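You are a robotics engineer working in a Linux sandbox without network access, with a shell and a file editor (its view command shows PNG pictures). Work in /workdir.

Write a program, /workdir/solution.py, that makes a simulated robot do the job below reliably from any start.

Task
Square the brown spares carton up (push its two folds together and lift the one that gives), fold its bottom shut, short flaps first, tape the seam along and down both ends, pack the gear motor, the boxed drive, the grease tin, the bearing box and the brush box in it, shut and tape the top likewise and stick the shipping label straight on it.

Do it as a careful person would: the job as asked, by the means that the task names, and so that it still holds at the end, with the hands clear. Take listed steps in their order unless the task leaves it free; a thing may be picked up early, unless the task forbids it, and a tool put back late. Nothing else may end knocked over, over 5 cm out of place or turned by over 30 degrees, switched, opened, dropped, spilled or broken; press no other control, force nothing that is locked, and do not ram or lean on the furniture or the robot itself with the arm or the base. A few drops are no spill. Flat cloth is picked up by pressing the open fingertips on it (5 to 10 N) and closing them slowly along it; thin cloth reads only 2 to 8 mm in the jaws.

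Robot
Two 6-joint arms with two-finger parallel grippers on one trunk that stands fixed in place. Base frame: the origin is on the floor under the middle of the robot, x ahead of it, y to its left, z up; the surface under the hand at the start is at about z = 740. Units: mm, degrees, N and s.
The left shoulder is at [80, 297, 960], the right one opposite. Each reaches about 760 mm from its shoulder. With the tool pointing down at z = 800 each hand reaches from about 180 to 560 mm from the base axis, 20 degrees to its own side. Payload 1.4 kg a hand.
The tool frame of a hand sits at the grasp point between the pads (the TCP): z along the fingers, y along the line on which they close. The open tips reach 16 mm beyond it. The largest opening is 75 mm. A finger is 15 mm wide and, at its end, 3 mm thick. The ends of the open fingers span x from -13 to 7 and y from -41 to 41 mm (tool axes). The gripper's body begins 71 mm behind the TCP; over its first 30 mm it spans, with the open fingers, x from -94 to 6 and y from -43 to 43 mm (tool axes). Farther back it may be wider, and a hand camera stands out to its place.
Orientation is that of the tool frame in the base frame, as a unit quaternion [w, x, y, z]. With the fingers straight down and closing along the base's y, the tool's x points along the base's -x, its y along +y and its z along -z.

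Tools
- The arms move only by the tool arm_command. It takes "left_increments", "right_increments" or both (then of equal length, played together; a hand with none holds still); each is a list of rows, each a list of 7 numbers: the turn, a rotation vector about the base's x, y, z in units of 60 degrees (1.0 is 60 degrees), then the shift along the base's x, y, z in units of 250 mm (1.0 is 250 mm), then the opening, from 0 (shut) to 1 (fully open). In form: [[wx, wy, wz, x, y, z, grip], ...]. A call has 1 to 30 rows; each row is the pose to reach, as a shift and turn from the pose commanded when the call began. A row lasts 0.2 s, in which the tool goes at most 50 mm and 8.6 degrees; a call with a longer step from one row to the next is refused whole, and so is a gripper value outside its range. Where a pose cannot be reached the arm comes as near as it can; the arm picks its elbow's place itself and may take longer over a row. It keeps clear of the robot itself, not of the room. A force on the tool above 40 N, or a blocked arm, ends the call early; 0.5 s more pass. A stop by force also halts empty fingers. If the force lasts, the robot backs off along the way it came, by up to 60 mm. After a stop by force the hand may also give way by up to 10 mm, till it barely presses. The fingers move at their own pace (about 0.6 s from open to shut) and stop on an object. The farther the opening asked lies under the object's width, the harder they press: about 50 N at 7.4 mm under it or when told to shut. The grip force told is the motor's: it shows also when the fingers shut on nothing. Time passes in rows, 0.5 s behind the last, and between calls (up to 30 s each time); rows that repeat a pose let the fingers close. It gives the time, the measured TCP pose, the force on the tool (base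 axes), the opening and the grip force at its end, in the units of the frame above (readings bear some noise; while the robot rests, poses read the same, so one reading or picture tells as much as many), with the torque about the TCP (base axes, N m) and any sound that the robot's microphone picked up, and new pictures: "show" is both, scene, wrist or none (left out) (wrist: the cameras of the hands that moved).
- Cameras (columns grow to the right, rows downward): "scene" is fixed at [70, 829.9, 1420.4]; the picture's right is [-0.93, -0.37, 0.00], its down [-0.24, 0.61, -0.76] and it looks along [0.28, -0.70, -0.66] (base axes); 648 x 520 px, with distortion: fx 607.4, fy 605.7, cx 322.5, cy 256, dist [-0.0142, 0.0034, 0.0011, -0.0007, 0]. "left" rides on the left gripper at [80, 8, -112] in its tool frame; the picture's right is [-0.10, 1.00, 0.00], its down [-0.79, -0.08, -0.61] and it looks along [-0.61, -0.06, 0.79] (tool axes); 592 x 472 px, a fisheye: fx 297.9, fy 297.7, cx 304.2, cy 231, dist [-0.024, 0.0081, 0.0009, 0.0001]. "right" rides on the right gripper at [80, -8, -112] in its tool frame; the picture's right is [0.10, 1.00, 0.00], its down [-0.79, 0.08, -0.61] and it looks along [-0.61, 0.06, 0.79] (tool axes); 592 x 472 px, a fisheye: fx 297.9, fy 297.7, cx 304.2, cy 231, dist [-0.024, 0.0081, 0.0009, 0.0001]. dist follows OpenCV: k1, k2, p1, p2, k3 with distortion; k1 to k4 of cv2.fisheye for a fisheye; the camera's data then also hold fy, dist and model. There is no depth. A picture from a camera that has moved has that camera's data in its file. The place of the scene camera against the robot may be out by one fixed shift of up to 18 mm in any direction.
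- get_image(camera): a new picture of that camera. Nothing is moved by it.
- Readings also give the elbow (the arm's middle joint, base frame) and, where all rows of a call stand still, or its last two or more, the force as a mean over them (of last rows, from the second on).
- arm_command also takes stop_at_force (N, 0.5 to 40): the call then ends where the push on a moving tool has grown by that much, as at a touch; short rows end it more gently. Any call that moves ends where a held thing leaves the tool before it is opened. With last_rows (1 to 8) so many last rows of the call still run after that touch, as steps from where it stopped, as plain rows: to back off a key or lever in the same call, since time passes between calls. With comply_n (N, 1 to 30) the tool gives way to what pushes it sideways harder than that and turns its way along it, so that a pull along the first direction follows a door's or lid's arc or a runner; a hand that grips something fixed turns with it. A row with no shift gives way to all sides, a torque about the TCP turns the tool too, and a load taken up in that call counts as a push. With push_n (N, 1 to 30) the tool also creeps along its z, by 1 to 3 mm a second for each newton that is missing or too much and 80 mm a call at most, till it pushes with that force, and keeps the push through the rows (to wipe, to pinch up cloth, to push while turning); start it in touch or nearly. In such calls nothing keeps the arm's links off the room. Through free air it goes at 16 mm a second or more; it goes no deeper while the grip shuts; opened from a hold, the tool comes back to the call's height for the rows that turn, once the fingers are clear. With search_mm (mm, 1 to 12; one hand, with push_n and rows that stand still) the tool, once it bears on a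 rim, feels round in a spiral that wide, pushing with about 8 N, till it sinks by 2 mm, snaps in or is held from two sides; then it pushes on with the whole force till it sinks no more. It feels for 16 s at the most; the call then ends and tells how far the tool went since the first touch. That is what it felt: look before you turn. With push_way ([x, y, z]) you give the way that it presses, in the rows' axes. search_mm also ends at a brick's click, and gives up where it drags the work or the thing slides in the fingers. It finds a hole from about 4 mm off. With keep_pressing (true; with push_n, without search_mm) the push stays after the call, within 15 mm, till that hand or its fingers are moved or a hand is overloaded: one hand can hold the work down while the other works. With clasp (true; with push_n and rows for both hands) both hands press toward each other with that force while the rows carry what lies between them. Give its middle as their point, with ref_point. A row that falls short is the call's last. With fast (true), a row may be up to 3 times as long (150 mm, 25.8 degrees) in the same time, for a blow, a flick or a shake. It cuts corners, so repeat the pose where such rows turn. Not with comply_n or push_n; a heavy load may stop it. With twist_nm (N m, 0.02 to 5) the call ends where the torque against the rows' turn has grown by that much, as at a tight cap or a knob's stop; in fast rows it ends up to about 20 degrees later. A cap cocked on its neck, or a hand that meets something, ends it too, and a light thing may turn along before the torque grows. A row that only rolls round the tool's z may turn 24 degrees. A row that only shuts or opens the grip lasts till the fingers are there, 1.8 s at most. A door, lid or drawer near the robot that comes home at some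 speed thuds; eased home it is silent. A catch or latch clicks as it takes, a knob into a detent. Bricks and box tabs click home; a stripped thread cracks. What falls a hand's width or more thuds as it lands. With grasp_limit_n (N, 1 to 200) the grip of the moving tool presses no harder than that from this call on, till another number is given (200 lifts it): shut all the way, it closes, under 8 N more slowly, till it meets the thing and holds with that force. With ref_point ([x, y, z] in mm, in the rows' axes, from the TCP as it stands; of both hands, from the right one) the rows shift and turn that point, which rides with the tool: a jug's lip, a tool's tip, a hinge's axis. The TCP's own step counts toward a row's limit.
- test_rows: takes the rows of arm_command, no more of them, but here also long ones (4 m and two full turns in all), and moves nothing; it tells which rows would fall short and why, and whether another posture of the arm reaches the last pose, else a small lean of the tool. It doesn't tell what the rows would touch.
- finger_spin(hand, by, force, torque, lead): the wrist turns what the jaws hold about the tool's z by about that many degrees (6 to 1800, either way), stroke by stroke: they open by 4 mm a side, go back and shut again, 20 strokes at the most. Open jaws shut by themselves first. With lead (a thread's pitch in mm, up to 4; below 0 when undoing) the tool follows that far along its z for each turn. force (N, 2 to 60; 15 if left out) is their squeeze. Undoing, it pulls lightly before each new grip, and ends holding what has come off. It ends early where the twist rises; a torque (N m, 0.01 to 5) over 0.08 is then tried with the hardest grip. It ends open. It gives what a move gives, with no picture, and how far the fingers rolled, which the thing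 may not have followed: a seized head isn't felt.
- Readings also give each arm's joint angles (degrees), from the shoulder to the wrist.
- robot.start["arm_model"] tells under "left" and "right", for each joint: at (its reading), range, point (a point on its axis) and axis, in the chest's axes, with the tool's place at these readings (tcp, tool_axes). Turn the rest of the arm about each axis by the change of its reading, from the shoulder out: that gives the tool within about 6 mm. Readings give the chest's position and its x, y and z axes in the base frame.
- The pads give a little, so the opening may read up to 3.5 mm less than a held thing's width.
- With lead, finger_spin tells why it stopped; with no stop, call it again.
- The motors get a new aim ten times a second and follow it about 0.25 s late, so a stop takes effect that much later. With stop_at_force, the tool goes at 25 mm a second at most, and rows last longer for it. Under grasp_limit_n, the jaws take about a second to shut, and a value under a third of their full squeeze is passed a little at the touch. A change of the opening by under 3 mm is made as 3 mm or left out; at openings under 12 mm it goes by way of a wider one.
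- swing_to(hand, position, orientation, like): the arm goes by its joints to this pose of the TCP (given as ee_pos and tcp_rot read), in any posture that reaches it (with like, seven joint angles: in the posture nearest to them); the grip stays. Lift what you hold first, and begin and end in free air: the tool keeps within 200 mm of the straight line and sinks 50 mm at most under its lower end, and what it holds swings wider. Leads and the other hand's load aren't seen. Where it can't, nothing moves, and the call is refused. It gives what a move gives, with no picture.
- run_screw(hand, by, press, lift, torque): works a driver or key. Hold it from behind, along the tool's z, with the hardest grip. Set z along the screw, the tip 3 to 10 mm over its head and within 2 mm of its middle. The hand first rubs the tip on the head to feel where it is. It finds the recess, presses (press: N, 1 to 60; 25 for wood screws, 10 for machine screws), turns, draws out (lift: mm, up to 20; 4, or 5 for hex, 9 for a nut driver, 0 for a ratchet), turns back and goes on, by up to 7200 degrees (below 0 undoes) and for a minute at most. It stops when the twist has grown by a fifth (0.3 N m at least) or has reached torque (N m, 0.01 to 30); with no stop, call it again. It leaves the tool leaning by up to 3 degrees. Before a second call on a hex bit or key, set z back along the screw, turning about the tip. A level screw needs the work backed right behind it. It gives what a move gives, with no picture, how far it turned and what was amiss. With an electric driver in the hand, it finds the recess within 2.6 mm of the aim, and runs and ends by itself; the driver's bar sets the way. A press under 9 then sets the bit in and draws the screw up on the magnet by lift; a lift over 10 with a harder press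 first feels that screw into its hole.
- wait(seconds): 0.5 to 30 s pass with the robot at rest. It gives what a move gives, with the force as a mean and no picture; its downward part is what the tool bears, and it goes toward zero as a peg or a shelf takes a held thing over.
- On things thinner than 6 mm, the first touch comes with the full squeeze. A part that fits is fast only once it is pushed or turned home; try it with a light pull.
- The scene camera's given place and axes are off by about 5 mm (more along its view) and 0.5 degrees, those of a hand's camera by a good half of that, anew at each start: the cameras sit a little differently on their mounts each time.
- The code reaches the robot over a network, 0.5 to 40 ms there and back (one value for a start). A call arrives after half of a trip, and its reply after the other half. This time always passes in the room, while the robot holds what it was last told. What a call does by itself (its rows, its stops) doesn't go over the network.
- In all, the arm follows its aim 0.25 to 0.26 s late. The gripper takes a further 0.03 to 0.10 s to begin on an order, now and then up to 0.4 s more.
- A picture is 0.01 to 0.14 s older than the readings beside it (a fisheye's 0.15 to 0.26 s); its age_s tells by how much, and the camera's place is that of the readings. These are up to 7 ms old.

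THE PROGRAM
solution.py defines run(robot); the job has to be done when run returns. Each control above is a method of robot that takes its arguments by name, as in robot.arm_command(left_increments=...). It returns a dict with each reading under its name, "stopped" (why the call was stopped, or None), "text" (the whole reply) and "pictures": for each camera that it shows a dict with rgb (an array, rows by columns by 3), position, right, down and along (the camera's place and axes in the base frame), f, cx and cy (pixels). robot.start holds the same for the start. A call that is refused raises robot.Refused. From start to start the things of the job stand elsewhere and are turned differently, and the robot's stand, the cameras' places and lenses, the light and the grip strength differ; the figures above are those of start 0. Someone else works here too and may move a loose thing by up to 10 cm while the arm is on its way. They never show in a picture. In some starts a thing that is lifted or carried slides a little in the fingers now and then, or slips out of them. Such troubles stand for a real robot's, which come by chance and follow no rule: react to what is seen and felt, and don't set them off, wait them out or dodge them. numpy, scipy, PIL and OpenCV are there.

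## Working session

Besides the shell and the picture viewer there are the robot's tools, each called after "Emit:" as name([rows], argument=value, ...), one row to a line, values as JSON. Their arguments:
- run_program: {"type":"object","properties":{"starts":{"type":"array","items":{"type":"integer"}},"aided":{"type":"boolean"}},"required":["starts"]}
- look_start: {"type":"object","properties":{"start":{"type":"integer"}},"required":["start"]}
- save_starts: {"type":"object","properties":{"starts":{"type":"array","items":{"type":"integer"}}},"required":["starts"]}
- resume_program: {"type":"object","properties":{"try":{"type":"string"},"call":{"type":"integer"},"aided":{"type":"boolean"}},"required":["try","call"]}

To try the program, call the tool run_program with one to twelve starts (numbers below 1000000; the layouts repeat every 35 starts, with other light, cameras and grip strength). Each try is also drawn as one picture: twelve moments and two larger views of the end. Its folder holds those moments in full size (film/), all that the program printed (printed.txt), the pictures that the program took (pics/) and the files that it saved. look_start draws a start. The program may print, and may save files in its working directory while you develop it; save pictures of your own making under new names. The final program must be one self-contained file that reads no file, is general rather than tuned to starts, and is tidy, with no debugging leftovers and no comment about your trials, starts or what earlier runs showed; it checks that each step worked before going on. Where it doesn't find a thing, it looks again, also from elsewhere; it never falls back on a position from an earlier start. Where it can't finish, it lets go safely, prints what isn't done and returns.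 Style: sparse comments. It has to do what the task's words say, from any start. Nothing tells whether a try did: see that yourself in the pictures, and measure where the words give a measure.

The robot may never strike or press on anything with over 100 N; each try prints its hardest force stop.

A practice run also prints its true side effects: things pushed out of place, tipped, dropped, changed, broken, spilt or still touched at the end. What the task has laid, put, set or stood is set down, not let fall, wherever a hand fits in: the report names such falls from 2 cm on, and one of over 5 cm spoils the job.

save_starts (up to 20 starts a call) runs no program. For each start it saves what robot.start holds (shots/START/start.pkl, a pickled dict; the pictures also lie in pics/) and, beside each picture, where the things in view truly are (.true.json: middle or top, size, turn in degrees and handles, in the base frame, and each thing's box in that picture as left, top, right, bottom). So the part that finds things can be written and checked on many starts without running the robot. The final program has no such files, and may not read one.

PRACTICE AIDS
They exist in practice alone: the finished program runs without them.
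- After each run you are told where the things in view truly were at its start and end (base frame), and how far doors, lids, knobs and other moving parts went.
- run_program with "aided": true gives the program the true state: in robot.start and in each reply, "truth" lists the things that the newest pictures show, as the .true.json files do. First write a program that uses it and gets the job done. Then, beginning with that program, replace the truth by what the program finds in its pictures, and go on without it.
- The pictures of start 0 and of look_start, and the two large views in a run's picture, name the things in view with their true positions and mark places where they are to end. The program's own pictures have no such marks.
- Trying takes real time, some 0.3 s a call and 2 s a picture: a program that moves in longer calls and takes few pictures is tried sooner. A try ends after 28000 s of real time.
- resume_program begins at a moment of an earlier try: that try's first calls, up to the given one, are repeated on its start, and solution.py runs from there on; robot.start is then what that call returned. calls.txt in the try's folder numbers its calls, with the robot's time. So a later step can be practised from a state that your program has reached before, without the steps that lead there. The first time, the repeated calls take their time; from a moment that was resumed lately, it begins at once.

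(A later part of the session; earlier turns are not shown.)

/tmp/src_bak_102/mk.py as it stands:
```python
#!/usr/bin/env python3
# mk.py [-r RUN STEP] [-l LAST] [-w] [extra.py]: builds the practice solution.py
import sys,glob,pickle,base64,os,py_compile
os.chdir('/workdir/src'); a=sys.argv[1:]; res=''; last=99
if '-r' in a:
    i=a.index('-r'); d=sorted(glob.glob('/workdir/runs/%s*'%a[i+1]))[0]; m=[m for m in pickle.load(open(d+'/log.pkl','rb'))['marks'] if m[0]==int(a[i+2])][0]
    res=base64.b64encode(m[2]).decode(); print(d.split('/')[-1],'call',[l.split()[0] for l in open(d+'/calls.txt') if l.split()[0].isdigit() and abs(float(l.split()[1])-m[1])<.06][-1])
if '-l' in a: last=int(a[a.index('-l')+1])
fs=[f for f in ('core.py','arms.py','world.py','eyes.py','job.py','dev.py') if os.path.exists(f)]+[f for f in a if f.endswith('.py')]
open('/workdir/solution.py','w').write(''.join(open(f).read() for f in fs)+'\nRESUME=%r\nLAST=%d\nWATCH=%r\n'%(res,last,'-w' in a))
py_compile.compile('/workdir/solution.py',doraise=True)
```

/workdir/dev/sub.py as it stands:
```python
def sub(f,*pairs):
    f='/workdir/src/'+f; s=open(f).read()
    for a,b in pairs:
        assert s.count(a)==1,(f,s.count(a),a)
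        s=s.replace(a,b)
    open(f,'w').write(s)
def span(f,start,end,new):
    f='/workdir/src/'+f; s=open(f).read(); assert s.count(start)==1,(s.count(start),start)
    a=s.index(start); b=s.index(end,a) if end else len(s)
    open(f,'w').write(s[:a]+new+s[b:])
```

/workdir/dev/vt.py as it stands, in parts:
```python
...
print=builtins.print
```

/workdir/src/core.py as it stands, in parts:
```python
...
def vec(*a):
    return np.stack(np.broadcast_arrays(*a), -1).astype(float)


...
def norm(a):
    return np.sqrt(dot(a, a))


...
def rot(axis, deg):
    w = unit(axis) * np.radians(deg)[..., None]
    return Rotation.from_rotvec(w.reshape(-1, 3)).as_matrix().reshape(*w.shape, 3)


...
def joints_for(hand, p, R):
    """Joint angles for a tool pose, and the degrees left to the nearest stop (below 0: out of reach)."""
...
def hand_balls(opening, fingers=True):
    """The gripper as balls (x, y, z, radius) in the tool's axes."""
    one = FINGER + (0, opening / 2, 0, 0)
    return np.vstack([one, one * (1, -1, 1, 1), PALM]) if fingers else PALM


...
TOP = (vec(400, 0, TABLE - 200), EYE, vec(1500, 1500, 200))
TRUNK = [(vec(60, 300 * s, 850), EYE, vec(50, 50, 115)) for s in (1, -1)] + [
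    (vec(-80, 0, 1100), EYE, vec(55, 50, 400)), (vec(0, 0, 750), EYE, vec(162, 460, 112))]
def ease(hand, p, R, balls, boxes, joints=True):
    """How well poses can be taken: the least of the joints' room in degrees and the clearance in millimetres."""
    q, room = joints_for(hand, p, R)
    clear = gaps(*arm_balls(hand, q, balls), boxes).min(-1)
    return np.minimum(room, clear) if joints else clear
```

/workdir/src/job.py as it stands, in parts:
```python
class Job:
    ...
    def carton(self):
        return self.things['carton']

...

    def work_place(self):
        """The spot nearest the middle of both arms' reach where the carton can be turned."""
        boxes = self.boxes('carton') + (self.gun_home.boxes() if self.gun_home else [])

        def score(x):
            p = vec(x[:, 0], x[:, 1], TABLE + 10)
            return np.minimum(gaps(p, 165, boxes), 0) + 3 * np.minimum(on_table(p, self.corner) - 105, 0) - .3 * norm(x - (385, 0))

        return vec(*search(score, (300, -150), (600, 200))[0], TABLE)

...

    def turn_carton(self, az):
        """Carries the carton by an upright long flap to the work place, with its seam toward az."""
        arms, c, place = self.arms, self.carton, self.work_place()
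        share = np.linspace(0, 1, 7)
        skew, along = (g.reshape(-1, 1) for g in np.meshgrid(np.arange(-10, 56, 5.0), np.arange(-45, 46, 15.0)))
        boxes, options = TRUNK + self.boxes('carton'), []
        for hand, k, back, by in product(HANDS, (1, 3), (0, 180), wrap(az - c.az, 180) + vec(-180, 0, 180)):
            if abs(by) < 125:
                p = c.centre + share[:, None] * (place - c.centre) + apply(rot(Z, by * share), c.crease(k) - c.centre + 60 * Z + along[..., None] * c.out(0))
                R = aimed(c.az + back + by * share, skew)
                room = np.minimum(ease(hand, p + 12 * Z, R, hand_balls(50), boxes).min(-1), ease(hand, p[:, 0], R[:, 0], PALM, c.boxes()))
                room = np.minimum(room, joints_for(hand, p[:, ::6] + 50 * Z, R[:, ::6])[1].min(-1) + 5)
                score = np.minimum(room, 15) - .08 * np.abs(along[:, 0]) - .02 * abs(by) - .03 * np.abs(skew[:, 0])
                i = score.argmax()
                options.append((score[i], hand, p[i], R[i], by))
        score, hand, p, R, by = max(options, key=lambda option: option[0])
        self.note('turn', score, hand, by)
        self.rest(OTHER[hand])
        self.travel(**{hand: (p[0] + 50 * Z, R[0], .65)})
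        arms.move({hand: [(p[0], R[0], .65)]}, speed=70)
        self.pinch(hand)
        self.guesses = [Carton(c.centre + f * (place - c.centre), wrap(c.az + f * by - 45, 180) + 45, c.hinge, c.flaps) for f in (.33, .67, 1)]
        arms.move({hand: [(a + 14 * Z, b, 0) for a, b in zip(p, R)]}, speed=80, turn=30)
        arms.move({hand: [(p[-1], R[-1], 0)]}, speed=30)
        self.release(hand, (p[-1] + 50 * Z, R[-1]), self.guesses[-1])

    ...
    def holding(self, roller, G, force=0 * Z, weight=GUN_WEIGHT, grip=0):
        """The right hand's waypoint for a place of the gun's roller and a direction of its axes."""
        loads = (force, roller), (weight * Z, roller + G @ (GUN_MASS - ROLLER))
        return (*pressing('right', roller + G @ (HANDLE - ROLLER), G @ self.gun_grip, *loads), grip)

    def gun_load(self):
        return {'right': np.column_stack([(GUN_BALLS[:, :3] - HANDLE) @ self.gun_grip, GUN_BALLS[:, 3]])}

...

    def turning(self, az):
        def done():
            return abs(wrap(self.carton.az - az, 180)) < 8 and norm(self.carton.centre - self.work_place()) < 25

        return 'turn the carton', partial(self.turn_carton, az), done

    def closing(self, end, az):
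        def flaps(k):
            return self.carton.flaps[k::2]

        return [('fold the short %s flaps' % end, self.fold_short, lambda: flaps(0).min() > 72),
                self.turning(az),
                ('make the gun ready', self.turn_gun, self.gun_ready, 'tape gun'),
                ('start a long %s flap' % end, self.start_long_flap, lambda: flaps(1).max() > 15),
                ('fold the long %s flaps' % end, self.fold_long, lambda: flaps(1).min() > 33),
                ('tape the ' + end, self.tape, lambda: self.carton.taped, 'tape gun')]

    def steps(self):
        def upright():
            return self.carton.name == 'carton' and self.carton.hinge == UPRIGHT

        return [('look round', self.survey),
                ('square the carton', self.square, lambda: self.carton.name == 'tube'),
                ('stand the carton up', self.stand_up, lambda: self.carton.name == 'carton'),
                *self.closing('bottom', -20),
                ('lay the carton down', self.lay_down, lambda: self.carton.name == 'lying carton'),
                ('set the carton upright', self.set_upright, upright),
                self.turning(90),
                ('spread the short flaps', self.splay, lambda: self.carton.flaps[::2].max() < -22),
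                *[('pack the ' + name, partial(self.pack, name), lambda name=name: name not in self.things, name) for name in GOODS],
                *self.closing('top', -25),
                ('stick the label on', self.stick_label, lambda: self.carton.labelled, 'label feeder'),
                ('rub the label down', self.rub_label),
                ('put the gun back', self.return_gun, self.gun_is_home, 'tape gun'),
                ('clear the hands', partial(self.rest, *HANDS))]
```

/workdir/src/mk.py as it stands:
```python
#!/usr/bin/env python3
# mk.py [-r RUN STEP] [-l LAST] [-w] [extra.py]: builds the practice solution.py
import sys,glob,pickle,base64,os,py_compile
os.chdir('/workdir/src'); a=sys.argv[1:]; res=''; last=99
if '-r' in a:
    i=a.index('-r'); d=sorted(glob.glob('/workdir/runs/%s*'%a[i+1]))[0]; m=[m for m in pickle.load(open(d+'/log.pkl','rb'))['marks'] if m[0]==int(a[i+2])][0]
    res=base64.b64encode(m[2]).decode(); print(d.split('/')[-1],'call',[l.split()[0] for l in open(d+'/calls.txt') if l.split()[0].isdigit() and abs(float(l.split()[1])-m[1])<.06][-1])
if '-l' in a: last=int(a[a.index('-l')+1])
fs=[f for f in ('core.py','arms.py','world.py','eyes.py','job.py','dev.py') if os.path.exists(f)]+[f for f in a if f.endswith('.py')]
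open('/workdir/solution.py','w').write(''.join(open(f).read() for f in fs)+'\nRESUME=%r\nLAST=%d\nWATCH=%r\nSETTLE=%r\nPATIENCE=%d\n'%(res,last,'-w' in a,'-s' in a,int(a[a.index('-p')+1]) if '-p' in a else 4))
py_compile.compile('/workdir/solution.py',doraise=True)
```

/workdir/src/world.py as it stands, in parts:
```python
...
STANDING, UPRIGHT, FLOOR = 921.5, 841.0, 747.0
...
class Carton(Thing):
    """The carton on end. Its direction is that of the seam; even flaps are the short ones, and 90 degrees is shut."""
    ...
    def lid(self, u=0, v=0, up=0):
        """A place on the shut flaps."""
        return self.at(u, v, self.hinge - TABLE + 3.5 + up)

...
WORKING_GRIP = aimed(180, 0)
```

```bash
cd /workdir; cat > /tmp/u.py <<'E'
exec(open('/workdir/dev/vt.py').read())
j=object.__new__(Job); j.gun_grip=WORKING_GRIP; wall=131.5
ST=[(140,40,0),(160,-40,0),(wall,-40,0,-8),(wall+2,32,0),(102,13,8,0,7),(20,13,12,0,7),(-85,13,48,0,7),(-120,13,48,0,6),(-158,13,48),(-170,-18,48),(-wall,-47,48,6),(-wall,-43,26,6),(-165,-40,30),(-175,0,40),(-160,45,40)]
balls=np.vstack([hand_balls(22),j.gun_load()['right']])
for hinge in (STANDING,UPRIGHT):
  for x,y in ((385,0),(410,0),(385,-30),(385,40),(440,0)):
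    row=[]
    for az in (-15,-20,-25,-30,-35):
        c=Carton((x,y),az,hinge); A=rot(Z,az); rs=[];cl=[]
        for s in ST:
            along,up,tilt,push,press=(*s,0,0)[:5]; G=A@rot(-Y,tilt)@np.column_stack([-Z,X,-Y])
            p,R,_=j.holding(c.lid(along,0,up),G,A@vec(push,0,-press)); rs.append(joints_for('right',p,R)[1])
            p,R,_=j.holding(c.lid(along,0,up),G,weight=0); cl.append(ease('right',p,R,balls,TRUNK+[TOP],False))
        row.append('%3d(%2d) %3d(%2d)'%(min(rs),np.argmin(rs),min(cl),np.argmin(cl)))
    print(hinge,x,y,' | '.join(row))
E
python3 /tmp/u.py
```

```text
921.5 385 0  19(10)  15( 9) |  23( 2)  17( 9) |  27( 2)  15( 9) |  32( 2)   9( 9) |  36(10)  11( 9)
921.5 410 0  18( 2)  40( 9) |  22( 2)  42( 9) |  27( 2)  34( 9) |  30( 0)  28( 9) |  33( 0)  31( 9)
921.5 385 -30  14(10)  15( 9) |  18(10)  19( 9) |  23(10)  15( 9) |  28( 2)  15( 9) |  33( 2)  11( 9)
921.5 385 40  23( 0)  22( 9) |  26( 0)  15( 9) |  30( 0)   8( 9) |  33( 0)   8( 9) |  35( 0)  10( 9)
921.5 440 0  13( 0)  39( 1) |  18( 0)  42( 1) |  22( 0)  44( 1) |  26( 0)  46( 1) |  29( 0)  49( 1)
841.0 385 0   0(10)   3(10) |   4(10)   2(10) |   7(10)   2(10) |  11(10)   2(10) |  15(10)   2(10)
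841.0 410 0   0(10)  18(10) |   3(10)  14(10) |   7(10)  12(10) |  11(10)  11(10) |  15(10)  12(10)
841.0 385 -30  -1(10)   3(10) |   1(10)   2(10) |   4(10)   2(10) |   8(10)   2(10) |  12(10)   2(10)
841.0 385 40   4(10)   3(10) |   8(10)   2(10) |  12(10)   2(10) |  16(10)   2(10) |  20(10)   2(10)
841.0 440 0   0(10)  36( 9) |   2(10)  35( 9) |   6(10)  34( 9) |  10(10)  35( 9) |  14(10)  35( 9)
```

```bash
cd /workdir/src; python3 - <<'E'
exec(open('/workdir/dev/sub.py').read())
sub('job.py',("def work_place(self):","def work_place(self, ahead=385):"),("norm(x - (385, 0))","norm(x - (ahead, 0))"),
("def turn_carton(self, az):","def turn_carton(self, az, ahead):"),
('''with its seam toward az."""
        arms, c, place = self.arms, self.carton, self.work_place()''','''with its seam toward az."""
        arms, c, place = self.arms, self.carton, self.work_place(ahead)'''),
("def turning(self, az):","def turning(self, az, ahead):"),("self.carton.centre - self.work_place()) < 25","self.carton.centre - self.work_place(ahead)) < 25"),
("partial(self.turn_carton, az)","partial(self.turn_carton, az, ahead)"),("self.turning(az),","self.turning(az, 405),"),("self.turning(90),","self.turning(90, 385),"),("self.closing('top', -25)","self.closing('top', -28)"))
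E
./mk.py -w -s; (top -b -d 30 -n 60 | grep -E "^top|python" | cut -c1-100 > /tmp/top.txt &)
```

```text
(no output)
```

Emit:
run_program(starts=[0,1,7,13], aided=true)

```text
start 0: the program ran to its end; ended at 518 s after 316 calls; force stops 0; side effects: none; picture: runs/103_start0/film.png
truly, at the start (base frame, mm): brown spares carton middle [306.0, 88.0, 742.0], turned -78.0 degrees; gear motor middle [311.0, -376.0, 760.0], turned 22.0 degrees; brown spares carton inside top [262.0, 80.0, 823.0], turned -78.0 degrees; boxed drive middle [294.0, 433.0, 756.0], turned -154.0 degrees; grease tin middle [425.0, -377.0, 760.0], turned 178.0 degrees; bearing box middle [464.0, 373.0, 754.0], turned 94.0 degrees; brush box middle [532.0, 153.0, 751.0], turned 51.0 degrees; shipping label middle [555.0, 337.0, 815.0], turned -98.0 degrees; brown spares carton left wall middle [299.0, 123.0, 748.0], turned to 2.0 degrees (shut 90.0, open 0.0); brown spares carton left top flap middle [384.0, 140.0, 748.0], turned to 0.0 degrees (shut 90.0, open 0.0); brown spares carton left bottom flap middle [213.0, 105.0, 748.0], turned to 0.0 degrees (shut 90.0, open 0.0); brown spares carton front top flap middle [395.0, 107.0, 742.0], turned to 0.0 degrees (shut 90.0, open 0.0); brown spares carton front bottom flap middle [216.0, 70.0, 742.0], turned to 0.0 degrees (shut 90.0, open 0.0); red tape gun middle [453.0, -222.0, 769.0], turned 10.0 degrees; label feeder middle [581.0, 334.0, 777.0], turned -98.0 degrees; brown spares carton right bottom flap middle [259.0, -120.0, 745.0], turned to -0.0 degrees (shut 90.0, open 0.0)
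truly, at the end (base frame, mm): brown spares carton middle [471.0, 0.0, 792.0], turned -89.0 degrees; gear motor middle [421.0, -44.0, 767.0], turned -172.0 degrees; brown spares carton inside top [389.0, -1.0, 748.0], turned -89.0 degrees; boxed drive middle [414.0, 55.0, 763.0], turned 174.0 degrees; grease tin middle [425.0, -377.0, 760.0], turned 178.0 degrees; bearing box middle [464.0, 373.0, 754.0], turned 94.0 degrees; brush box middle [532.0, 153.0, 751.0], turned 51.0 degrees; shipping label middle [555.0, 337.0, 815.0], turned -98.0 degrees; brown spares carton back top flap middle [307.0, -1.0, 884.0], turned to 0.4 degrees (shut 90.0, open 0.0); brown spares carton left top flap middle [386.0, 140.0, 872.0], turned to -35.4 degrees (shut 90.0, open 0.0); brown spares carton right top flap middle [391.0, -141.0, 872.0], turned to -35.3 degrees (shut 90.0, open 0.0); brown spares carton front top flap middle [471.0, 0.0, 884.0], turned to 0.0 degrees (shut 90.0, open 0.0); brown spares carton back wall middle [307.0, -1.0, 792.0], turned to 89.3 degrees (shut 90.0, open 0.0); brown spares carton left wall middle [387.0, 116.0, 792.0], turned to 90.7 degrees (shut 90.0, open 0.0); brown spares carton right wall middle [391.0, -117.0, 792.0], turned to 90.7 degrees (shut 90.0, open 0.0); brown spares carton left bottom flap middle [387.0, 76.0, 746.0], turned to 89.9 degrees (shut 90.0, open 0.0)
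truly, parts that move: brown spares carton left wall turns from 90 (shut) to 0 (open) degrees: 2 at the start, 2 to 135 on the way, 90.7 at the end; brown spares carton left top flap turns from 90 (shut) to 0 (open) degrees: 0 at the start, -73.2 to 0.5 on the way, -35.4 at the end; brown spares carton left bottom flap turns from 90 (shut) to 0 (open) degrees: 0 at the start, 0 to 144.2 on the way, 89.9 at the end; brown spares carton front top flap turns from 90 (shut) to 0 (open) degrees: 0 at the start, 0 to 9.5 on the way, 0 at the end; brown spares carton front bottom flap turns from 90 (shut) to 0 (open) degrees: 0 at the start, -2.5 to 90.3 on the way, 90.2 at the end; brown spares carton right bottom flap turns from 90 (shut) to 0 (open) degrees: -0 at the start, -0 to 145.7 on the way, 89.9 at the end; brown spares carton back bottom flap turns from 90 (shut) to 0 (open) degrees: 0 at the start, -2.5 to 90.3 on the way, 90.2 at the end; brown spares carton right wall turns from 90 (shut) to 0 (open) degrees: 2 at the start, 2 to 135 on the way, 90.7 at the end
AGAIN t=507 pack the grease tin the grease tin has moved ['pack:1768', 'carry:1747', 'confirm:1026']
FAILED pack the grease tin no clear way for the left hand ['attempt:1814', 'look_again:1794', 'find_again:1029']

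start 1: the program ran to its end; ended at 1491 s after 860 calls; force stops 0; side effects: none; picture: runs/103_start1/film.png
truly, at the start (base frame, mm): brown spares carton middle [391.0, 66.0, 742.0], turned -86.0 degrees; gear motor middle [335.0, -458.0, 760.0], turned -75.0 degrees; brown spares carton inside top [346.0, 63.0, 823.0], turned -86.0 degrees; boxed drive middle [310.0, 331.0, 756.0], turned -178.0 degrees; grease tin middle [477.0, -464.0, 760.0], turned 87.0 degrees; bearing box middle [414.0, 459.0, 754.0], turned 63.0 degrees; brush box middle [475.0, 320.0, 751.0], turned -141.0 degrees; shipping label middle [614.0, 288.0, 815.0], turned -102.0 degrees; brown spares carton left bottom flap middle [301.0, 95.0, 748.0], turned to 0.0 degrees (shut 90.0, open 0.0); brown spares carton left wall middle [388.0, 101.0, 748.0], turned to 2.0 degrees (shut 90.0, open 0.0); brown spares carton front bottom flap middle [299.0, 60.0, 742.0], turned to 0.0 degrees (shut 90.0, open 0.0); brown spares carton left top flap middle [476.0, 106.0, 748.0], turned to 0.0 degrees (shut 90.0, open 0.0); brown spares carton front top flap middle [482.0, 72.0, 742.0], turned to 0.0 degrees (shut 90.0, open 0.0); red tape gun middle [509.0, -275.0, 769.0], turned 25.0 degrees; label feeder middle [640.0, 282.0, 777.0], turned -102.0 degrees; brown spares carton back bottom flap middle [310.0, -100.0, 751.0], turned to 0.0 degrees (shut 90.0, open 0.0)
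truly, at the end (base frame, mm): brown spares carton middle [429.0, 72.0, 792.0], turned -33.0 degrees; shipping label middle [405.0, 25.0, 845.0], turned -123.0 degrees; brown spares carton left top flap middle [320.0, 45.0, 839.0], turned to 90.0 degrees (shut 90.0, open 0.0); brown spares carton left wall middle [286.0, 67.0, 792.0], turned to 89.9 degrees (shut 90.0, open 0.0); brown spares carton front top flap middle [406.0, 38.0, 843.0], turned to 90.3 degrees (shut 90.0, open 0.0); brown spares carton back top flap middle [362.0, -31.0, 843.0], turned to 90.2 degrees (shut 90.0, open 0.0); brown spares carton back wall middle [339.0, -65.0, 792.0], turned to 90.1 degrees (shut 90.0, open 0.0); brown spares carton right top flap middle [448.0, -38.0, 839.0], turned to 90.0 degrees (shut 90.0, open 0.0); red tape gun middle [508.0, -279.0, 769.0], turned 26.0 degrees; brown spares carton right wall middle [482.0, -61.0, 792.0], turned to 89.9 degrees (shut 90.0, open 0.0); label feeder middle [639.0, 282.0, 777.0], turned -102.0 degrees
truly, parts that move: brown spares carton left bottom flap turns from 90 (shut) to 0 (open) degrees: 0 at the start, 0 to 141.3 on the way, 89.7 at the end; brown spares carton left wall turns from 90 (shut) to 0 (open) degrees: 2 at the start, 2 to 135 on the way, 89.9 at the end; brown spares carton front bottom flap turns from 90 (shut) to 0 (open) degrees: 0 at the start, -2.5 to 90.3 on the way, 90 at the end; brown spares carton left top flap turns from 90 (shut) to 0 (open) degrees: 0 at the start, -73.2 to 124.7 on the way, 90 at the end; brown spares carton front top flap turns from 90 (shut) to 0 (open) degrees: 0 at the start, -0.1 to 90.3 on the way, 90.3 at the end; brown spares carton back bottom flap turns from 90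 (shut) to 0 (open) degrees: 0 at the start, -2 to 90.3 on the way, 90 at the end; brown spares carton right bottom flap turns from 90 (shut) to 0 (open) degrees: -0 at the start, -0 to 140.6 on the way, 89.7 at the end; brown spares carton right wall turns from 90 (shut) to 0 (open) degrees: 2 at the start, 2 to 135 on the way, 89.9 at the end
AGAIN t=1435 put the gun back stopped in row 9 (right hand): the held thing left the tool; the commanded pose is now the measured one ['return_gun:1482', 'put_gun:1362', 'travel:933']

start 7: the program ran to its end; ended at 619 s after 380 calls; force stops 0; side effects: so gun is still touched; picture: runs/103_start7/film.png
truly, at the start (base frame, mm): brown spares carton middle [321.0, 17.0, 742.0], turned -93.0 degrees; gear motor middle [269.0, -492.0, 760.0], turned 179.0 degrees; brown spares carton inside top [276.0, 19.0, 823.0], turned -93.0 degrees; boxed drive middle [405.0, 271.0, 756.0], turned -11.0 degrees; grease tin middle [568.0, -505.0, 760.0], turned 53.0 degrees; bearing box middle [302.0, 240.0, 754.0], turned 55.0 degrees; brush box middle [352.0, 368.0, 751.0], turned 55.0 degrees; shipping label middle [529.0, 239.0, 815.0], turned -79.0 degrees; red tape gun middle [465.0, -347.0, 769.0], turned 2.0 degrees; brown spares carton right wall middle [310.0, -178.0, 745.0], turned to 2.0 degrees (shut 90.0, open 0.0); brown spares carton right bottom flap middle [223.0, -173.0, 745.0], turned to -0.0 degrees (shut 90.0, open 0.0); brown spares carton right top flap middle [397.0, -183.0, 745.0], turned to -0.0 degrees (shut 90.0, open 0.0); brown spares carton back wall middle [312.0, -143.0, 751.0], turned to 178.0 degrees (shut 90.0, open 0.0); brown spares carton back bottom flap middle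 [221.0, -138.0, 751.0], turned to 0.0 degrees (shut 90.0, open 0.0); brown spares carton back top flap middle [403.0, -148.0, 751.0], turned to 0.0 degrees (shut 90.0, open 0.0); label feeder middle [555.0, 244.0, 777.0], turned -79.0 degrees
truly, at the end (base frame, mm): brown spares carton middle [316.0, -37.0, 871.0], turned -21.0 degrees; gear motor middle [269.0, -492.0, 760.0], turned 179.0 degrees; brown spares carton inside top [346.0, 39.0, 916.0], turned -21.0 degrees; boxed drive middle [405.0, 271.0, 756.0], turned -11.0 degrees; grease tin middle [568.0, -505.0, 760.0], turned 53.0 degrees; bearing box middle [302.0, 240.0, 754.0], turned 55.0 degrees; brush box middle [352.0, 368.0, 751.0], turned 55.0 degrees; shipping label middle [529.0, 239.0, 815.0], turned -79.0 degrees; brown spares carton left bottom flap middle [275.0, 67.0, 918.0], turned to 90.0 degrees (shut 90.0, open 0.0); red tape gun middle [399.0, 16.0, 1085.0], turned -20.0 degrees; brown spares carton back bottom flap middle [360.0, 78.0, 922.0], turned to 90.3 degrees (shut 90.0, open 0.0); brown spares carton front bottom flap middle [331.0, 1.0, 922.0], turned to 90.3 degrees (shut 90.0, open 0.0); brown spares carton left wall middle [237.0, 82.0, 871.0], turned to 90.0 degrees (shut 90.0, open 0.0); brown spares carton back wall middle [375.0, 116.0, 871.0], turned to 90.0 degrees (shut 90.0, open 0.0); brown spares carton right bottom flap middle [416.0, 12.0, 918.0], turned to 90.0 degrees (shut 90.0, open 0.0); brown spares carton left top flap middle [237.0, 82.0, 784.0], turned to 0.0 degrees (shut 90.0, open 0.0)
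truly, parts that move: brown spares carton right wall turns from 90 (shut) to 0 (open) degrees: 2 at the start, 2 to 135 on the way, 90 at the end; brown spares carton right bottom flap turns from 90 (shut) to 0 (open) degrees: -0 at the start, -0 to 139.6 on the way, 90 at the end; brown spares carton right top flap turns from 90 (shut) to 0 (open) degrees: -0 at the start, -0 to -0 on the way, -0 at the end; brown spares carton back wall turns from 90 (shut) to 0 (open) degrees: 178 at the start, 45 to 178 on the way, 90 at the end; brown spares carton back bottom flap turns from 90 (shut) to 0 (open) degrees: 0 at the start, -2.3 to 90.3 on the way, 90.3 at the end; brown spares carton back top flap turns from 90 (shut) to 0 (open) degrees: 0 at the start, -3.4 to 1.1 on the way, -0.4 at the end; brown spares carton left bottom flap turns from 90 (shut) to 0 (open) degrees: 0 at the start, 0 to 145.6 on the way, 90 at the end; brown spares carton left wall turns from 90 (shut) to 0 (open) degrees: 2 at the start, 2 to 135 on the way, 90 at the end
AGAIN t=265 tape the bottom the left hand fell short ['tape:1454', 'move:349']
AGAIN t=353 tape the bottom the left hand fell short ['tape:1454', 'move:349']
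AGAIN t=441 tape the bottom the left hand fell short ['tape:1454', 'move:349']
AGAIN t=530 tape the bottom the left hand fell short ['tape:1454', 'move:349']
AGAIN t=619 tape the bottom the left hand fell short ['tape:1454', 'move:349']
FAILED tape the bottom out of patience ['attempt:1812', 'note:1936']

start 13: the program ran to its end; ended at 324 s after 207 calls; force stops 0; side effects: none; picture: runs/103_start13/film.png
truly, at the start (base frame, mm): brown spares carton middle [435.0, 30.0, 742.0], turned -90.0 degrees; gear motor middle [345.0, -478.0, 760.0], turned -80.0 degrees; brown spares carton inside top [390.0, 30.0, 823.0], turned -90.0 degrees; boxed drive middle [335.0, 216.0, 756.0], turned -87.0 degrees; grease tin middle [563.0, -484.0, 760.0], turned 57.0 degrees; bearing box middle [395.0, 381.0, 754.0], turned 145.0 degrees; brush box middle [440.0, 295.0, 751.0], turned 152.0 degrees; shipping label middle [555.0, 245.0, 815.0], turned -90.0 degrees; brown spares carton left bottom flap middle [348.0, 65.0, 748.0], turned to 0.0 degrees (shut 90.0, open 0.0); brown spares carton left wall middle [435.0, 65.0, 748.0], turned to 2.0 degrees (shut 90.0, open 0.0); brown spares carton front bottom flap middle [344.0, 30.0, 742.0], turned to 0.0 degrees (shut 90.0, open 0.0); red tape gun middle [459.0, -346.0, 769.0], turned 10.0 degrees; label feeder middle [581.0, 245.0, 777.0], turned -90.0 degrees; brown spares carton left top flap middle [522.0, 65.0, 748.0], turned to 0.0 degrees (shut 90.0, open 0.0); brown spares carton front top flap middle [526.0, 30.0, 742.0], turned to 0.0 degrees (shut 90.0, open 0.0); brown spares carton right bottom flap middle [348.0, -165.0, 745.0], turned to -0.0 degrees (shut 90.0, open 0.0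)
truly, at the end (base frame, mm): brown spares carton middle [356.0, -70.0, 871.0], turned -24.0 degrees; gear motor middle [345.0, -478.0, 760.0], turned -80.0 degrees; brown spares carton inside top [389.0, 5.0, 916.0], turned -24.0 degrees; boxed drive middle [333.0, 216.0, 756.0], turned -88.0 degrees; grease tin middle [563.0, -484.0, 760.0], turned 57.0 degrees; bearing box middle [395.0, 381.0, 754.0], turned 145.0 degrees; brush box middle [440.0, 295.0, 751.0], turned 152.0 degrees; shipping label middle [555.0, 245.0, 815.0], turned -90.0 degrees; brown spares carton front bottom flap middle [373.0, -33.0, 922.0], turned to 90.3 degrees (shut 90.0, open 0.0); brown spares carton right bottom flap middle [461.0, -25.0, 918.0], turned to 90.0 degrees (shut 90.0, open 0.0); brown spares carton back bottom flap middle [409.0, 41.0, 922.0], turned to 90.3 degrees (shut 90.0, open 0.0); brown spares carton left bottom flap middle [321.0, 34.0, 918.0], turned to 90.0 degrees (shut 90.0, open 0.0); brown spares carton right wall middle [498.0, -42.0, 871.0], turned to 88.5 degrees (shut 90.0, open 0.0); brown spares carton left wall middle [284.0, 51.0, 871.0], turned to 88.5 degrees (shut 90.0, open 0.0); brown spares carton front top flap middle [356.0, -70.0, 780.0], turned to 0.1 degrees (shut 90.0, open 0.0); brown spares carton back wall middle [426.0, 78.0, 871.0], turned to 91.5 degrees (shut 90.0, open 0.0)
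truly, parts that move: brown spares carton left bottom flap turns from 90 (shut) to 0 (open) degrees: 0 at the start, 0 to 142.6 on the way, 90 at the end; brown spares carton left wall turns from 90 (shut) to 0 (open) degrees: 2 at the start, 2 to 135 on the way, 88.5 at the end; brown spares carton front bottom flap turns from 90 (shut) to 0 (open) degrees: 0 at the start, -2.5 to 90.3 on the way, 90.3 at the end; brown spares carton left top flap turns from 90 (shut) to 0 (open) degrees: 0 at the start, 0 to 0 on the way, -0 at the end; brown spares carton front top flap turns from 90 (shut) to 0 (open) degrees: 0 at the start, -1.9 to 8.9 on the way, 0.1 at the end; brown spares carton right bottom flap turns from 90 (shut) to 0 (open) degrees: -0 at the start, -0 to 142 on the way, 90 at the end; brown spares carton back bottom flap turns from 90 (shut) to 0 (open) degrees: 0 at the start, -3 to 90.3 on the way, 90.3 at the end; brown spares carton right wall turns from 90 (shut) to 0 (open) degrees: 2 at the start, 2 to 135 on the way, 88.5 at the end
AGAIN t=292 tape the bottom the left hand fell short ['tape:1454', 'move:349']
FAILED tape the bottom the left hand fell short ['attempt:1814', 'look_again:1794', 'find_again:1029']
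```

```bash
cd /workdir; cut -c1-210 runs/103_start1/log.txt | sed 's/| c\[/|[/' | awk 'NR>0' | grep -v "^  ~ \(over\|wedged\|started\|shifted\|bent\|splayed\)" | head -150; tail -5 /tmp/top.txt
```

```text
[0] look round t=0
  corner [ 236. -680.] flat(-8,5,1) tape(-4,10,3) labe(-13,9,1) boxe(-12,7,1) bear(-16,10,2) brus(-13,9,2) grea(-1,10,0) gear(3,11,3)
[1] square the carton t=5
  slide [383.9  52.2   0.2   7.9  -1.9   8.1 -15.6] -2.5 from [388.3  -9.3] 4.9
  settle [0.1 0.2];    fit flat carton 0.80;  seen moved [ 0. -1.] 0 flat(-8,4,1) sh0 [] |[393. -10. 733.] az19 tip79 lean51 w[2.0] 
  dragged [array([ 12.6, 136.1,   6.4]), array([   9.4, -136.4,    9.3])]
  settle [ 0.5 -0.6];    fit flat carton 0.87;  seen moved [ 1. -4.] -1 flat(-8,8,2) sh0 [] |[394.  53. 718.] az-1 tip90 lean42 w[2.0] 
  square [ 8. -5.] 25.0 [ 8.  -4.9] 16.7
  settle [-0.6 -0.9];    fit flat carton 0.81;  seen moved [-0.  1.] 0 flat(-8,9,2) sh0 [] |[392.  43. 739.] az14 tip80 lean56 w[2.0] 
  opened 8 387.0 26.4
  settle [-1.2  0.8];    fit tube 0.98;  seen moved [  6. -10.] 0 tube(-3,8,1) sh1 [] |[394. -18. 824.] az5 tip90 lean89 w[92.0] 
[2] stand the carton up t=66
  stand {'left': (array([42.9,  0.1]), np.float64(11.297673426591473)), 'right': (array([41.2,  0.1]), np.float64(9.576404770688224))}
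  settle [0. 0.];    fit carton 0.86;  seen moved [-1.  0.] 1 cart(-5,8,2) sh-2 [-1.  2. -2. -1.] |[390.  -8. 871.] az88 tip0 lean0 w[87.6] 
[3] fold the short bottom flaps t=95
  fork [28.7  0.   0.5] 12.9
  settle [-0.6  0.5];    fit carton 0.87;  seen moved [1. 1.] 1 cart(-5,8,1) sh-2 [85.  2. 85. -1.] |[390.  -8. 871.] az90 tip0 lean-0 w[88.4] lb=84 rb=83
[4] turn the carton t=124
  turn 12.6 left 68.7
  settle [0.3 0. ];    fit carton 0.91;  seen moved [6. 1.] 0 cart(-1,9,2) sh-2 [85.  0. 79. -1.] |[412.  -8. 871.] az-22 tip0 lean-0 w[88.0] lb=84 rb=83
[5] make the gun ready t=146
  park [ 332.7 -613.6   27.3] 62.4
  settle [ 0.4 -0. ];  spot moved [ 1. -7.] -1 tape(-3,3,2)
  ~ gripped gun in hand: centre [ 2.1 -3.9  2. ] handle [ 1.6 -2.3  1.4] 21.8 54.7
  settle [ 0.1 -0.8];  spot moved [ 2. -7.] 1 tape(-2,0,2)
[6] start a long bottom flap t=167
  start [30.8 13.3] 9.5
  bend [52. 90.] 20.3
  settle [ 0. -0.];    fit carton 0.93;  seen moved [ 5. -3.] 0 cart(0,9,2) sh-2 [89. 23. 81. -4.] |[416. -11. 871.] az-22 tip0 lean-0 w[88.2] bb=23 lb=84 rb=87
[7] fold the long bottom flaps t=199
  fork [12.2 14.7  0.2] 12.6
  settle [-0.5 -0.6];    fit carton 0.91;  seen moved [2. 2.] -3 cart(-1,8,1) sh0 [97. 51. 86. 46.] |[418.  -8. 871.] az-24 tip0 lean-0 w[90.0] bb=49 fb=46 lb=87 rb=87
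[8] tape the bottom t=226
  settle [-0.1 -0.2];  spot moved [7. 3.] 0 tape(5,2,2)
  ~ gripped gun in hand: centre [-5.3  0.3  1.7] handle [-5.7  2.2  1.7] 21.8 53.9
  ~ held c[419.  -6. 871.] az-24 tip0 lean0 w[90.0] bb=90 fb=90 lb=90 rb=90 l[ 53. -48.  60.] r[ -9.   0. -17.]
    roller 0.88;  aim [ 0. 11. -1.] true [-6.5  7.7 -1.7]
  [160 -40   0] [155.4  -0.3 -38.8] [  0.8  -0.  -11. ]
  [131.5 -40.    0.   -6. ] [128.1  -4.8 -44.7] [  0.8  -0.  -11. ]
  [131.5 -40.    0.   -8. ] [119.2  -2.9 -45.3] [  0.7   3.4 -11. ]
  ~ wall c[411.  -1. 871.] az-24 tip0 lean0 w[90.0] bb=90 fb=90 lb=90 rb=90 l[ 46. -43.  60.] r[ 43. -25.  -1.]
  [102  13   8   0   7] [97.7 -0.4 11.2] [  0.7   3.4 -11. ]
  ~ top c[411.  -1. 871.] az-24 tip0 lean-0 w[90.0] bb=90 fb=90 lb=90 rb=90 l[ 46. -43.  60.] r[ 2.  1. 23.]
    roller 0.89;  aim [ 0. -6. -7.] true [12.  -6.8 -1.6]
  [20 13 12  0  7] [28.5  1.  14.2] [-1.1  3.7 -5. ]
  [-85  13  48   0   7] [-79.3  -2.2  14.7] [-1.1  3.7 -5. ]
  ~ pinned c[405.   3. 871.] az-24 tip0 lean0 w[90.0] bb=90 fb=90 lb=90 rb=90 l[ 66. -52.  88.] r[ 6.  0. 32.]
  [-120   13   48    0    6] [-113.7   -2.9   13.4] [ 0.   2.4 -5. ]
  [-158  -18   48] [-161.1   -1.2  -18.9] [ 0.   2.4 -5. ]
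  [-131.5  -18.    48.     5. ] [-140.7    4.8  -16.9] [ 0.   2.4 -5. ]
  [-131.5  -47.    48.     6. ] [-131.1    6.8  -34.1] [ 6.7  8.6 -4.9]
  [-131.5  -43.    26.     6. ] [-133.     6.2  -37.3] [ 6.7  8.6 -4.9]
  ~ cut c[405.   2. 871.] az-24 tip0 lean-0 w[90.0] bb=90 fb=90 lb=90 rb=90 l[ 67. -51.  87.] r[-32.  18. -35.]
  [-160   45   40] [-163.3   -1.3   38.5] [ 6.7  8.6 -4.9]
  settle [ 0.2 -0.4];  spot moved [10. -4.] 2 tape(4,3,1)
  settle [-0.1  0. ];    fit carton 0.86;  seen moved [-18.  12.] 1 cart(-3,8,1) sh1 [89. 91. 84. 86.] |[402.   4. 871.] az-23 tip0 lean0 w[90.0] bb=90 fb=90 lb=90 rb=90
[9] lay the carton down t=333
  clasp left [-51.3  32.    4. ] 15.1
  clasp right [-30.   32.    3.9] 28.4
  ~ laid c[475. -45. 860.] az-25 tip92 lean0 w[90.0] bb=90 fb=90 lb=90 l[28. 35. -8.] r[-13. -33. -19.]
  settle [0.  0.5];    fit lying carton 0.94;  seen moved [-10.   9.] -1 lyin(-4,12,1) sh0 [] |[471. -42. 858.] az-25 tip90 lean0 w[90.0] bb=90 fb=90 lb=90 rb=90
[10] set the carton upright t=353
  upright [(11, 'l', array([68. , -0.3, 50.7])), (-1, 'r', array([68.6, 57. , 56.6]))]
  ~ hanging c[384.  -2. 801.] az49 tip176 lean3 w[90.0] bb=90 bt=-2 l[-4.  3. -2.] r[-0.  1.  1.]
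  settle [ 0.5 -0.6];    fit carton 0.96;  seen moved [1. 3.] 0 cart(-3,9,1) sh-1 [-6. -0.  0. -2.] |[389.  -6. 792.] az49 tip180 lean0 w[90.0] bb=90 lb=90
[11] turn the carton t=378
  turn 14.1 left 39.7
  settle [-0.1  0.1];    fit carton 0.95;  seen moved [-2. -1.] 0 cart(-3,7,1) sh0 [-1.  1. -1. -1.] |[386.  -9. 792.] az89 tip180 lean0 w[90.0] lb=89
[12] spread the short flaps t=401
  bend [25. -0.] 20.9
  bend [25. -0.] 20.2
  settle [ 0.3 -0.1];    fit carton 0.99;  seen moved [ 9. -0.] 0 cart(-3,7,1) sh-0 [-36.   0. -36.  -1.] |[395.  -9. 792.] az89 tip180 lean0 w[90.0] lt=-35 rb=89 rt=-35
[13] pack the gear motor t=423
  plan right -3.1 [ 30.   28.6  11.3   6.8 960. ] [-6.3  0.  -6.8  3.4  6.2 -0.  -8.7 -0.1  0.3 34.9 10.9  0. ]
  settle [ 0.1 -0.3];  spot moved [ 1. -9.] 0 gear(3,2,3)
  settle [-0.   0.1];    find gear motor 0.48 0.52;  spot moved [1. 0.] -1 gear(5,2,2)
  lifted 37.9 [ 0.1  1.9 -8.8]
  down [-6.   1.3 -1.8]
  settle [ 0.2 -0.2];    fit carton 0.99;  seen moved [1. 1.] 0 cart(-2,8,1) sh0 [-36.   0. -36.  -1.] |[395.  -9. 792.] az89 tip180 lean0 w[90.0] lb=89 lt=-35 rt=-35
     gear motor [ 26. -54.  27.] 6.0 plan [ 35. -55.] {'tilt': 0}
[14] pack the boxed drive t=456
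  plan left -3.4 [29.9 17.2 11.3 14.   6.4] [-21.6   0.2  -6.3  -2.8  -6.7  -0.1   9.4  -0.2  -0.   16.6  -6.2   0. ]
  settle [-0.8 -0.2];  spot moved [-1.  2.] 0 boxe(-13,8,1)
  settle [-0.2  0.1];  spot moved [-0. -1.] 0 boxe(-13,7,1)
  lifted 49.3 [-0.9  0.  -3.5]
  down [-3.8 -3.1  3.8]
  settle [0.2 2.8];    fit carton 0.99;  seen moved [-0. -1.] 0 cart(-2,7,1) sh0 [-36.   0. -36.  -1.] |[395.  -9. 792.] az89 tip180 lean0 w[90.0] lb=89 lt=-35 rb=89 rt=-35
     boxed drive [31. 50. 23.] -7.0 plan [32. 55.] {'tilt': 0}
[15] pack the grease tin t=493
  plan right -8.3 [25.8 21.   7.8 17.5  5. ] [-4.9  0.1  5.4  2.  -0.9 -2.1  7.4  0.2  0.1 31.1 10.9  6.7]
  settle [-0.2  0.5];    find grease tin 0.77 0.11;  spot moved [ 6. -6.] 0 grea(5,4,0)
  settle [0.4 0.6];    find grease tin 0.57 0.23;  spot moved [-0. -1.] 0 grea(5,3,0)
  lifted 49.3 [-2.7  1.5 -6.2]
  down [0.6 0.6 0.9]
  settle [0.7 0.3];    fit carton 0.99;  seen moved [-0.  0.] 0 cart(-2,8,1) sh0 [-37.   1. -36.  -1.] |[395.  -9. 792.] az89 tip180 lean0 w[90.0] lb=89 lt=-35 rb=89 rt=-35
     grease tin [-29. -66.  27.] 101.0 plan [-31. -72.] {'tilt': 0}
[16] pack the bearing box t=526
  plan left -8.5 [17.8 20.1  8.4 21.3  4.6] [-14.1   0.3   4.1  -2.    1.8   3.9  -6.9   0.2  -0.4  31.1 -21.6   7.6]
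  settle [-1.6  2.5];  spot moved [-2.  3.] -1 bear(-18,13,1)
  settle [0.1 0.1];  spot moved [-0.  0.] 0 bear(-18,13,1)
  lifted 41.8 [-1.6 -0.2 -5.7]
  down [-0.9 -1.9 -0.5]
  settle [1.6 2.5];    fit carton 0.99;  seen moved [ 0. -1.] 0 cart(-2,7,1) sh0 [-36.   0. -36.  -1.] |[395.  -9. 792.] az89 tip180 lean0 w[90.0] lt=-35 rb=89 rt=-35
     bearing box [-28.  63.  21.] 0.0 plan [-32.  70.] {'tilt': 0}
[17] pack the brush box t=560
  plan left -4.9 [ 8.4 10.2 11.  34.6  5.1] [ 14.5  -0.    7.   -0.9  -0.2  -5.2  -3.2   0.3  -0.1  -2.9 -21.9   7. ]
  settle [0.8 1. ];  spot moved [-2.  8.] 0 brus(-15,17,1)
  settle [0. 0.];  spot moved [ 0. -1.] 0 brus(-15,15,1)
  lifted 35.0 [-2.  -0.7 -3.7]
  down [ 0.6 -1.2  1.9]
  settle [-0.3 -0.5];    fit carton 0.99;  seen moved [0. 0.] 0 cart(-2,7,1) sh0 [-36.   0. -36.  -1.] |[395.  -9. 792.] az89 tip180 lean0 w[90.0] lt=-35 rb=89 rt=-35
     brush box [-22.  -6.  15.] 178.0 plan [-27.  -1.] {'tilt': 0}
[18] fold the short top flaps t=596
  fork [29.5  0.1  0.3] 12.8
  settle [ 0.4 -1.3];    fit carton 0.99;  seen moved [-2.  0.] 0 cart(-4,8,1) sh0 [75.  1. 77. -1.] |[395.  -9. 792.] az89 tip180 lean0 w[90.0] lb=89 lt=73 rb=89 rt=75
[19] turn the carton t=627
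  turn 13.2 left 61.6
  settle [0.  0.2];    fit carton 0.98;  seen moved [ 1. -8.] -2 cart(1,10,1) sh-0 [76. -1. 74. -1.] |[404. -18. 792.] az-31 tip180 lean0 w[90.0] bb=90 lb=89 lt=73 rb=89 rt=75
[20] make the gun ready t=649
[21] start a long top flap t=649
  start [30.8 13.3] 9.5
  bend [52. 90.] 21.4
  settle [-0. -0.];    fit carton 0.98;  seen moved [ 1. -1.] 0 cart(1,11,1) sh0 [84. 26. 82. -4.] |[406. -21. 792.] az-31 tip180 lean-0 w[90.0] bb=90 fb=90 ft=24 lt=83 rb=89 rt=84
[22] fold the long top flaps t=682
  fork [13.2 15.  -0.5] 12.6
  settle [-0.1  0.1];    fit carton 0.94;  seen moved [5. 2.] -2 cart(1,8,1) sh0 [88. 47. 86. 47.] |[411. -16. 792.] az-33 tip180 lean0 w[90.0] bb=90 bt=47 fb=90 ft=46 lt=86 rb=89 rt=86
[23] tape the top t=709
  settle [-0.1 -0.1];  spot moved [ 2. -3.] 0 tape(6,1,1)
  ~ gripped gun in hand: centre [-4.2  2.5  1.6] handle [-4.5  2.8  1.5] 21.8 53.7
  ~ held c[411. -16. 792.] az-33 tip180 lean0 w[90.0] bb=90 bt=90 ft=90 lt=90 rb=89 rt=90 l[ 64. -60.  56.] r[ -9.   2. -17.]
    roller 0.82;  aim [ 0.  1. -1.] true [-2.7  0.1 -2. ]
  [160 -40   0] [157.2  -0.4 -41. ] [ 1.  0. -1.]
  [131.5 -40.    0.   -6. ] [126.4  -5.8 -45.4] [ 1.  0. -1.]
  [131.5 -40.    0.   -8. ] [127.   -5.1 -45.2] [ 0.8  5.1 -1. ]
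  ~ wall c[410. -16. 792.] az-33 tip180 lean0 w[90.0] bt=90 ft=90 lt=90 rt=90 l[ 64. -59.  56.] r[ 42. -35.   2.]
  [102  13   8   0   7] [96.2 -1.8 11.7] [ 0.8  5.1 -1. ]
  ~ top c[410. -15. 792.] az-33 tip180 lean-0 w[90.0] bt=90 ft=90 lt=90 rt=90 l[ 63. -60.  55.] r[ 3.  1. 25.]
    roller 0.91;  aim [ 0.  1. -4.] true [ 3.7  0.2 -1.5]
  [20 13 12  0  7] [29.6  0.6 14.7] [-0.5  5.2 -2. ]
  [-85  13  48   0   7] [-78.1  -1.6  16.3] [-0.5  5.2 -2. ]
  ~ pinned c[403. -11. 792.] az-33 tip180 lean0 w[90.0] bt=90 ft=90 lt=90 rt=90 l[ 68. -56.  81.] r[ 7. -0. 25.]
  [-120   13   48    0    6] [-112.5   -4.6   13.6] [ 1.7  2.7 -2. ]
  [-158  -18   48] [-159.8    0.8  -19.3] [ 1.7  2.7 -2. ]
  [-131.5  -18.    48.     5. ] [-134.3   -1.   -17.9] [ 1.7  2.7 -2. ]
  [-131.5  -47.    48.     6. ] [-131.1    5.4  -37.7] [ 3.8  4.6 -2. ]
  [-131.5  -43.    26.     6. ] [-134.6    7.6  -38. ] [ 3.8  4.6 -2. ]
  ~ cut c[403. -11. 792.] az-33 tip180 lean0 w[90.0] bt=90 ft=90 lt=90 rt=90 l[ 68. -56.  80.] r[-30.  22. -19.]
  [-160   45   40] [-161.9   -2.5   39.8] [ 3.8  4.6 -2. ]
  settle [ 0.6 -0.3];  spot moved [-1. -2.] 0 tape(5,1,1)
  settle [-0.   0.2];    fit carton 0.85;  seen moved [-9.  5.] 0 cart(-1,8,1) sh1 [83. 98. 89. 63.] |[403. -11. 792.] az-33 tip180 lean0 w[90.0] bt=90 ft=90 lt=90 rt=90
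15028 agent     20   0   19940  16360   8748 S   0.1   0.4   0:02.99 python3.13
top - 16:57:30 up 16:43,  0 users,  load average: 0.00, 0.03, 0.07
  445 root      20   0   21388  15692   5548 S   0.6   0.4   5:35.54 python3.13
15031 agent     20   0  601796 225332  55008 S   0.2   5.5   1:15.88 python3.13
15028 agent     20   0   19940  16360   8748 S   0.1   0.4   0:03.01 python3.13
```

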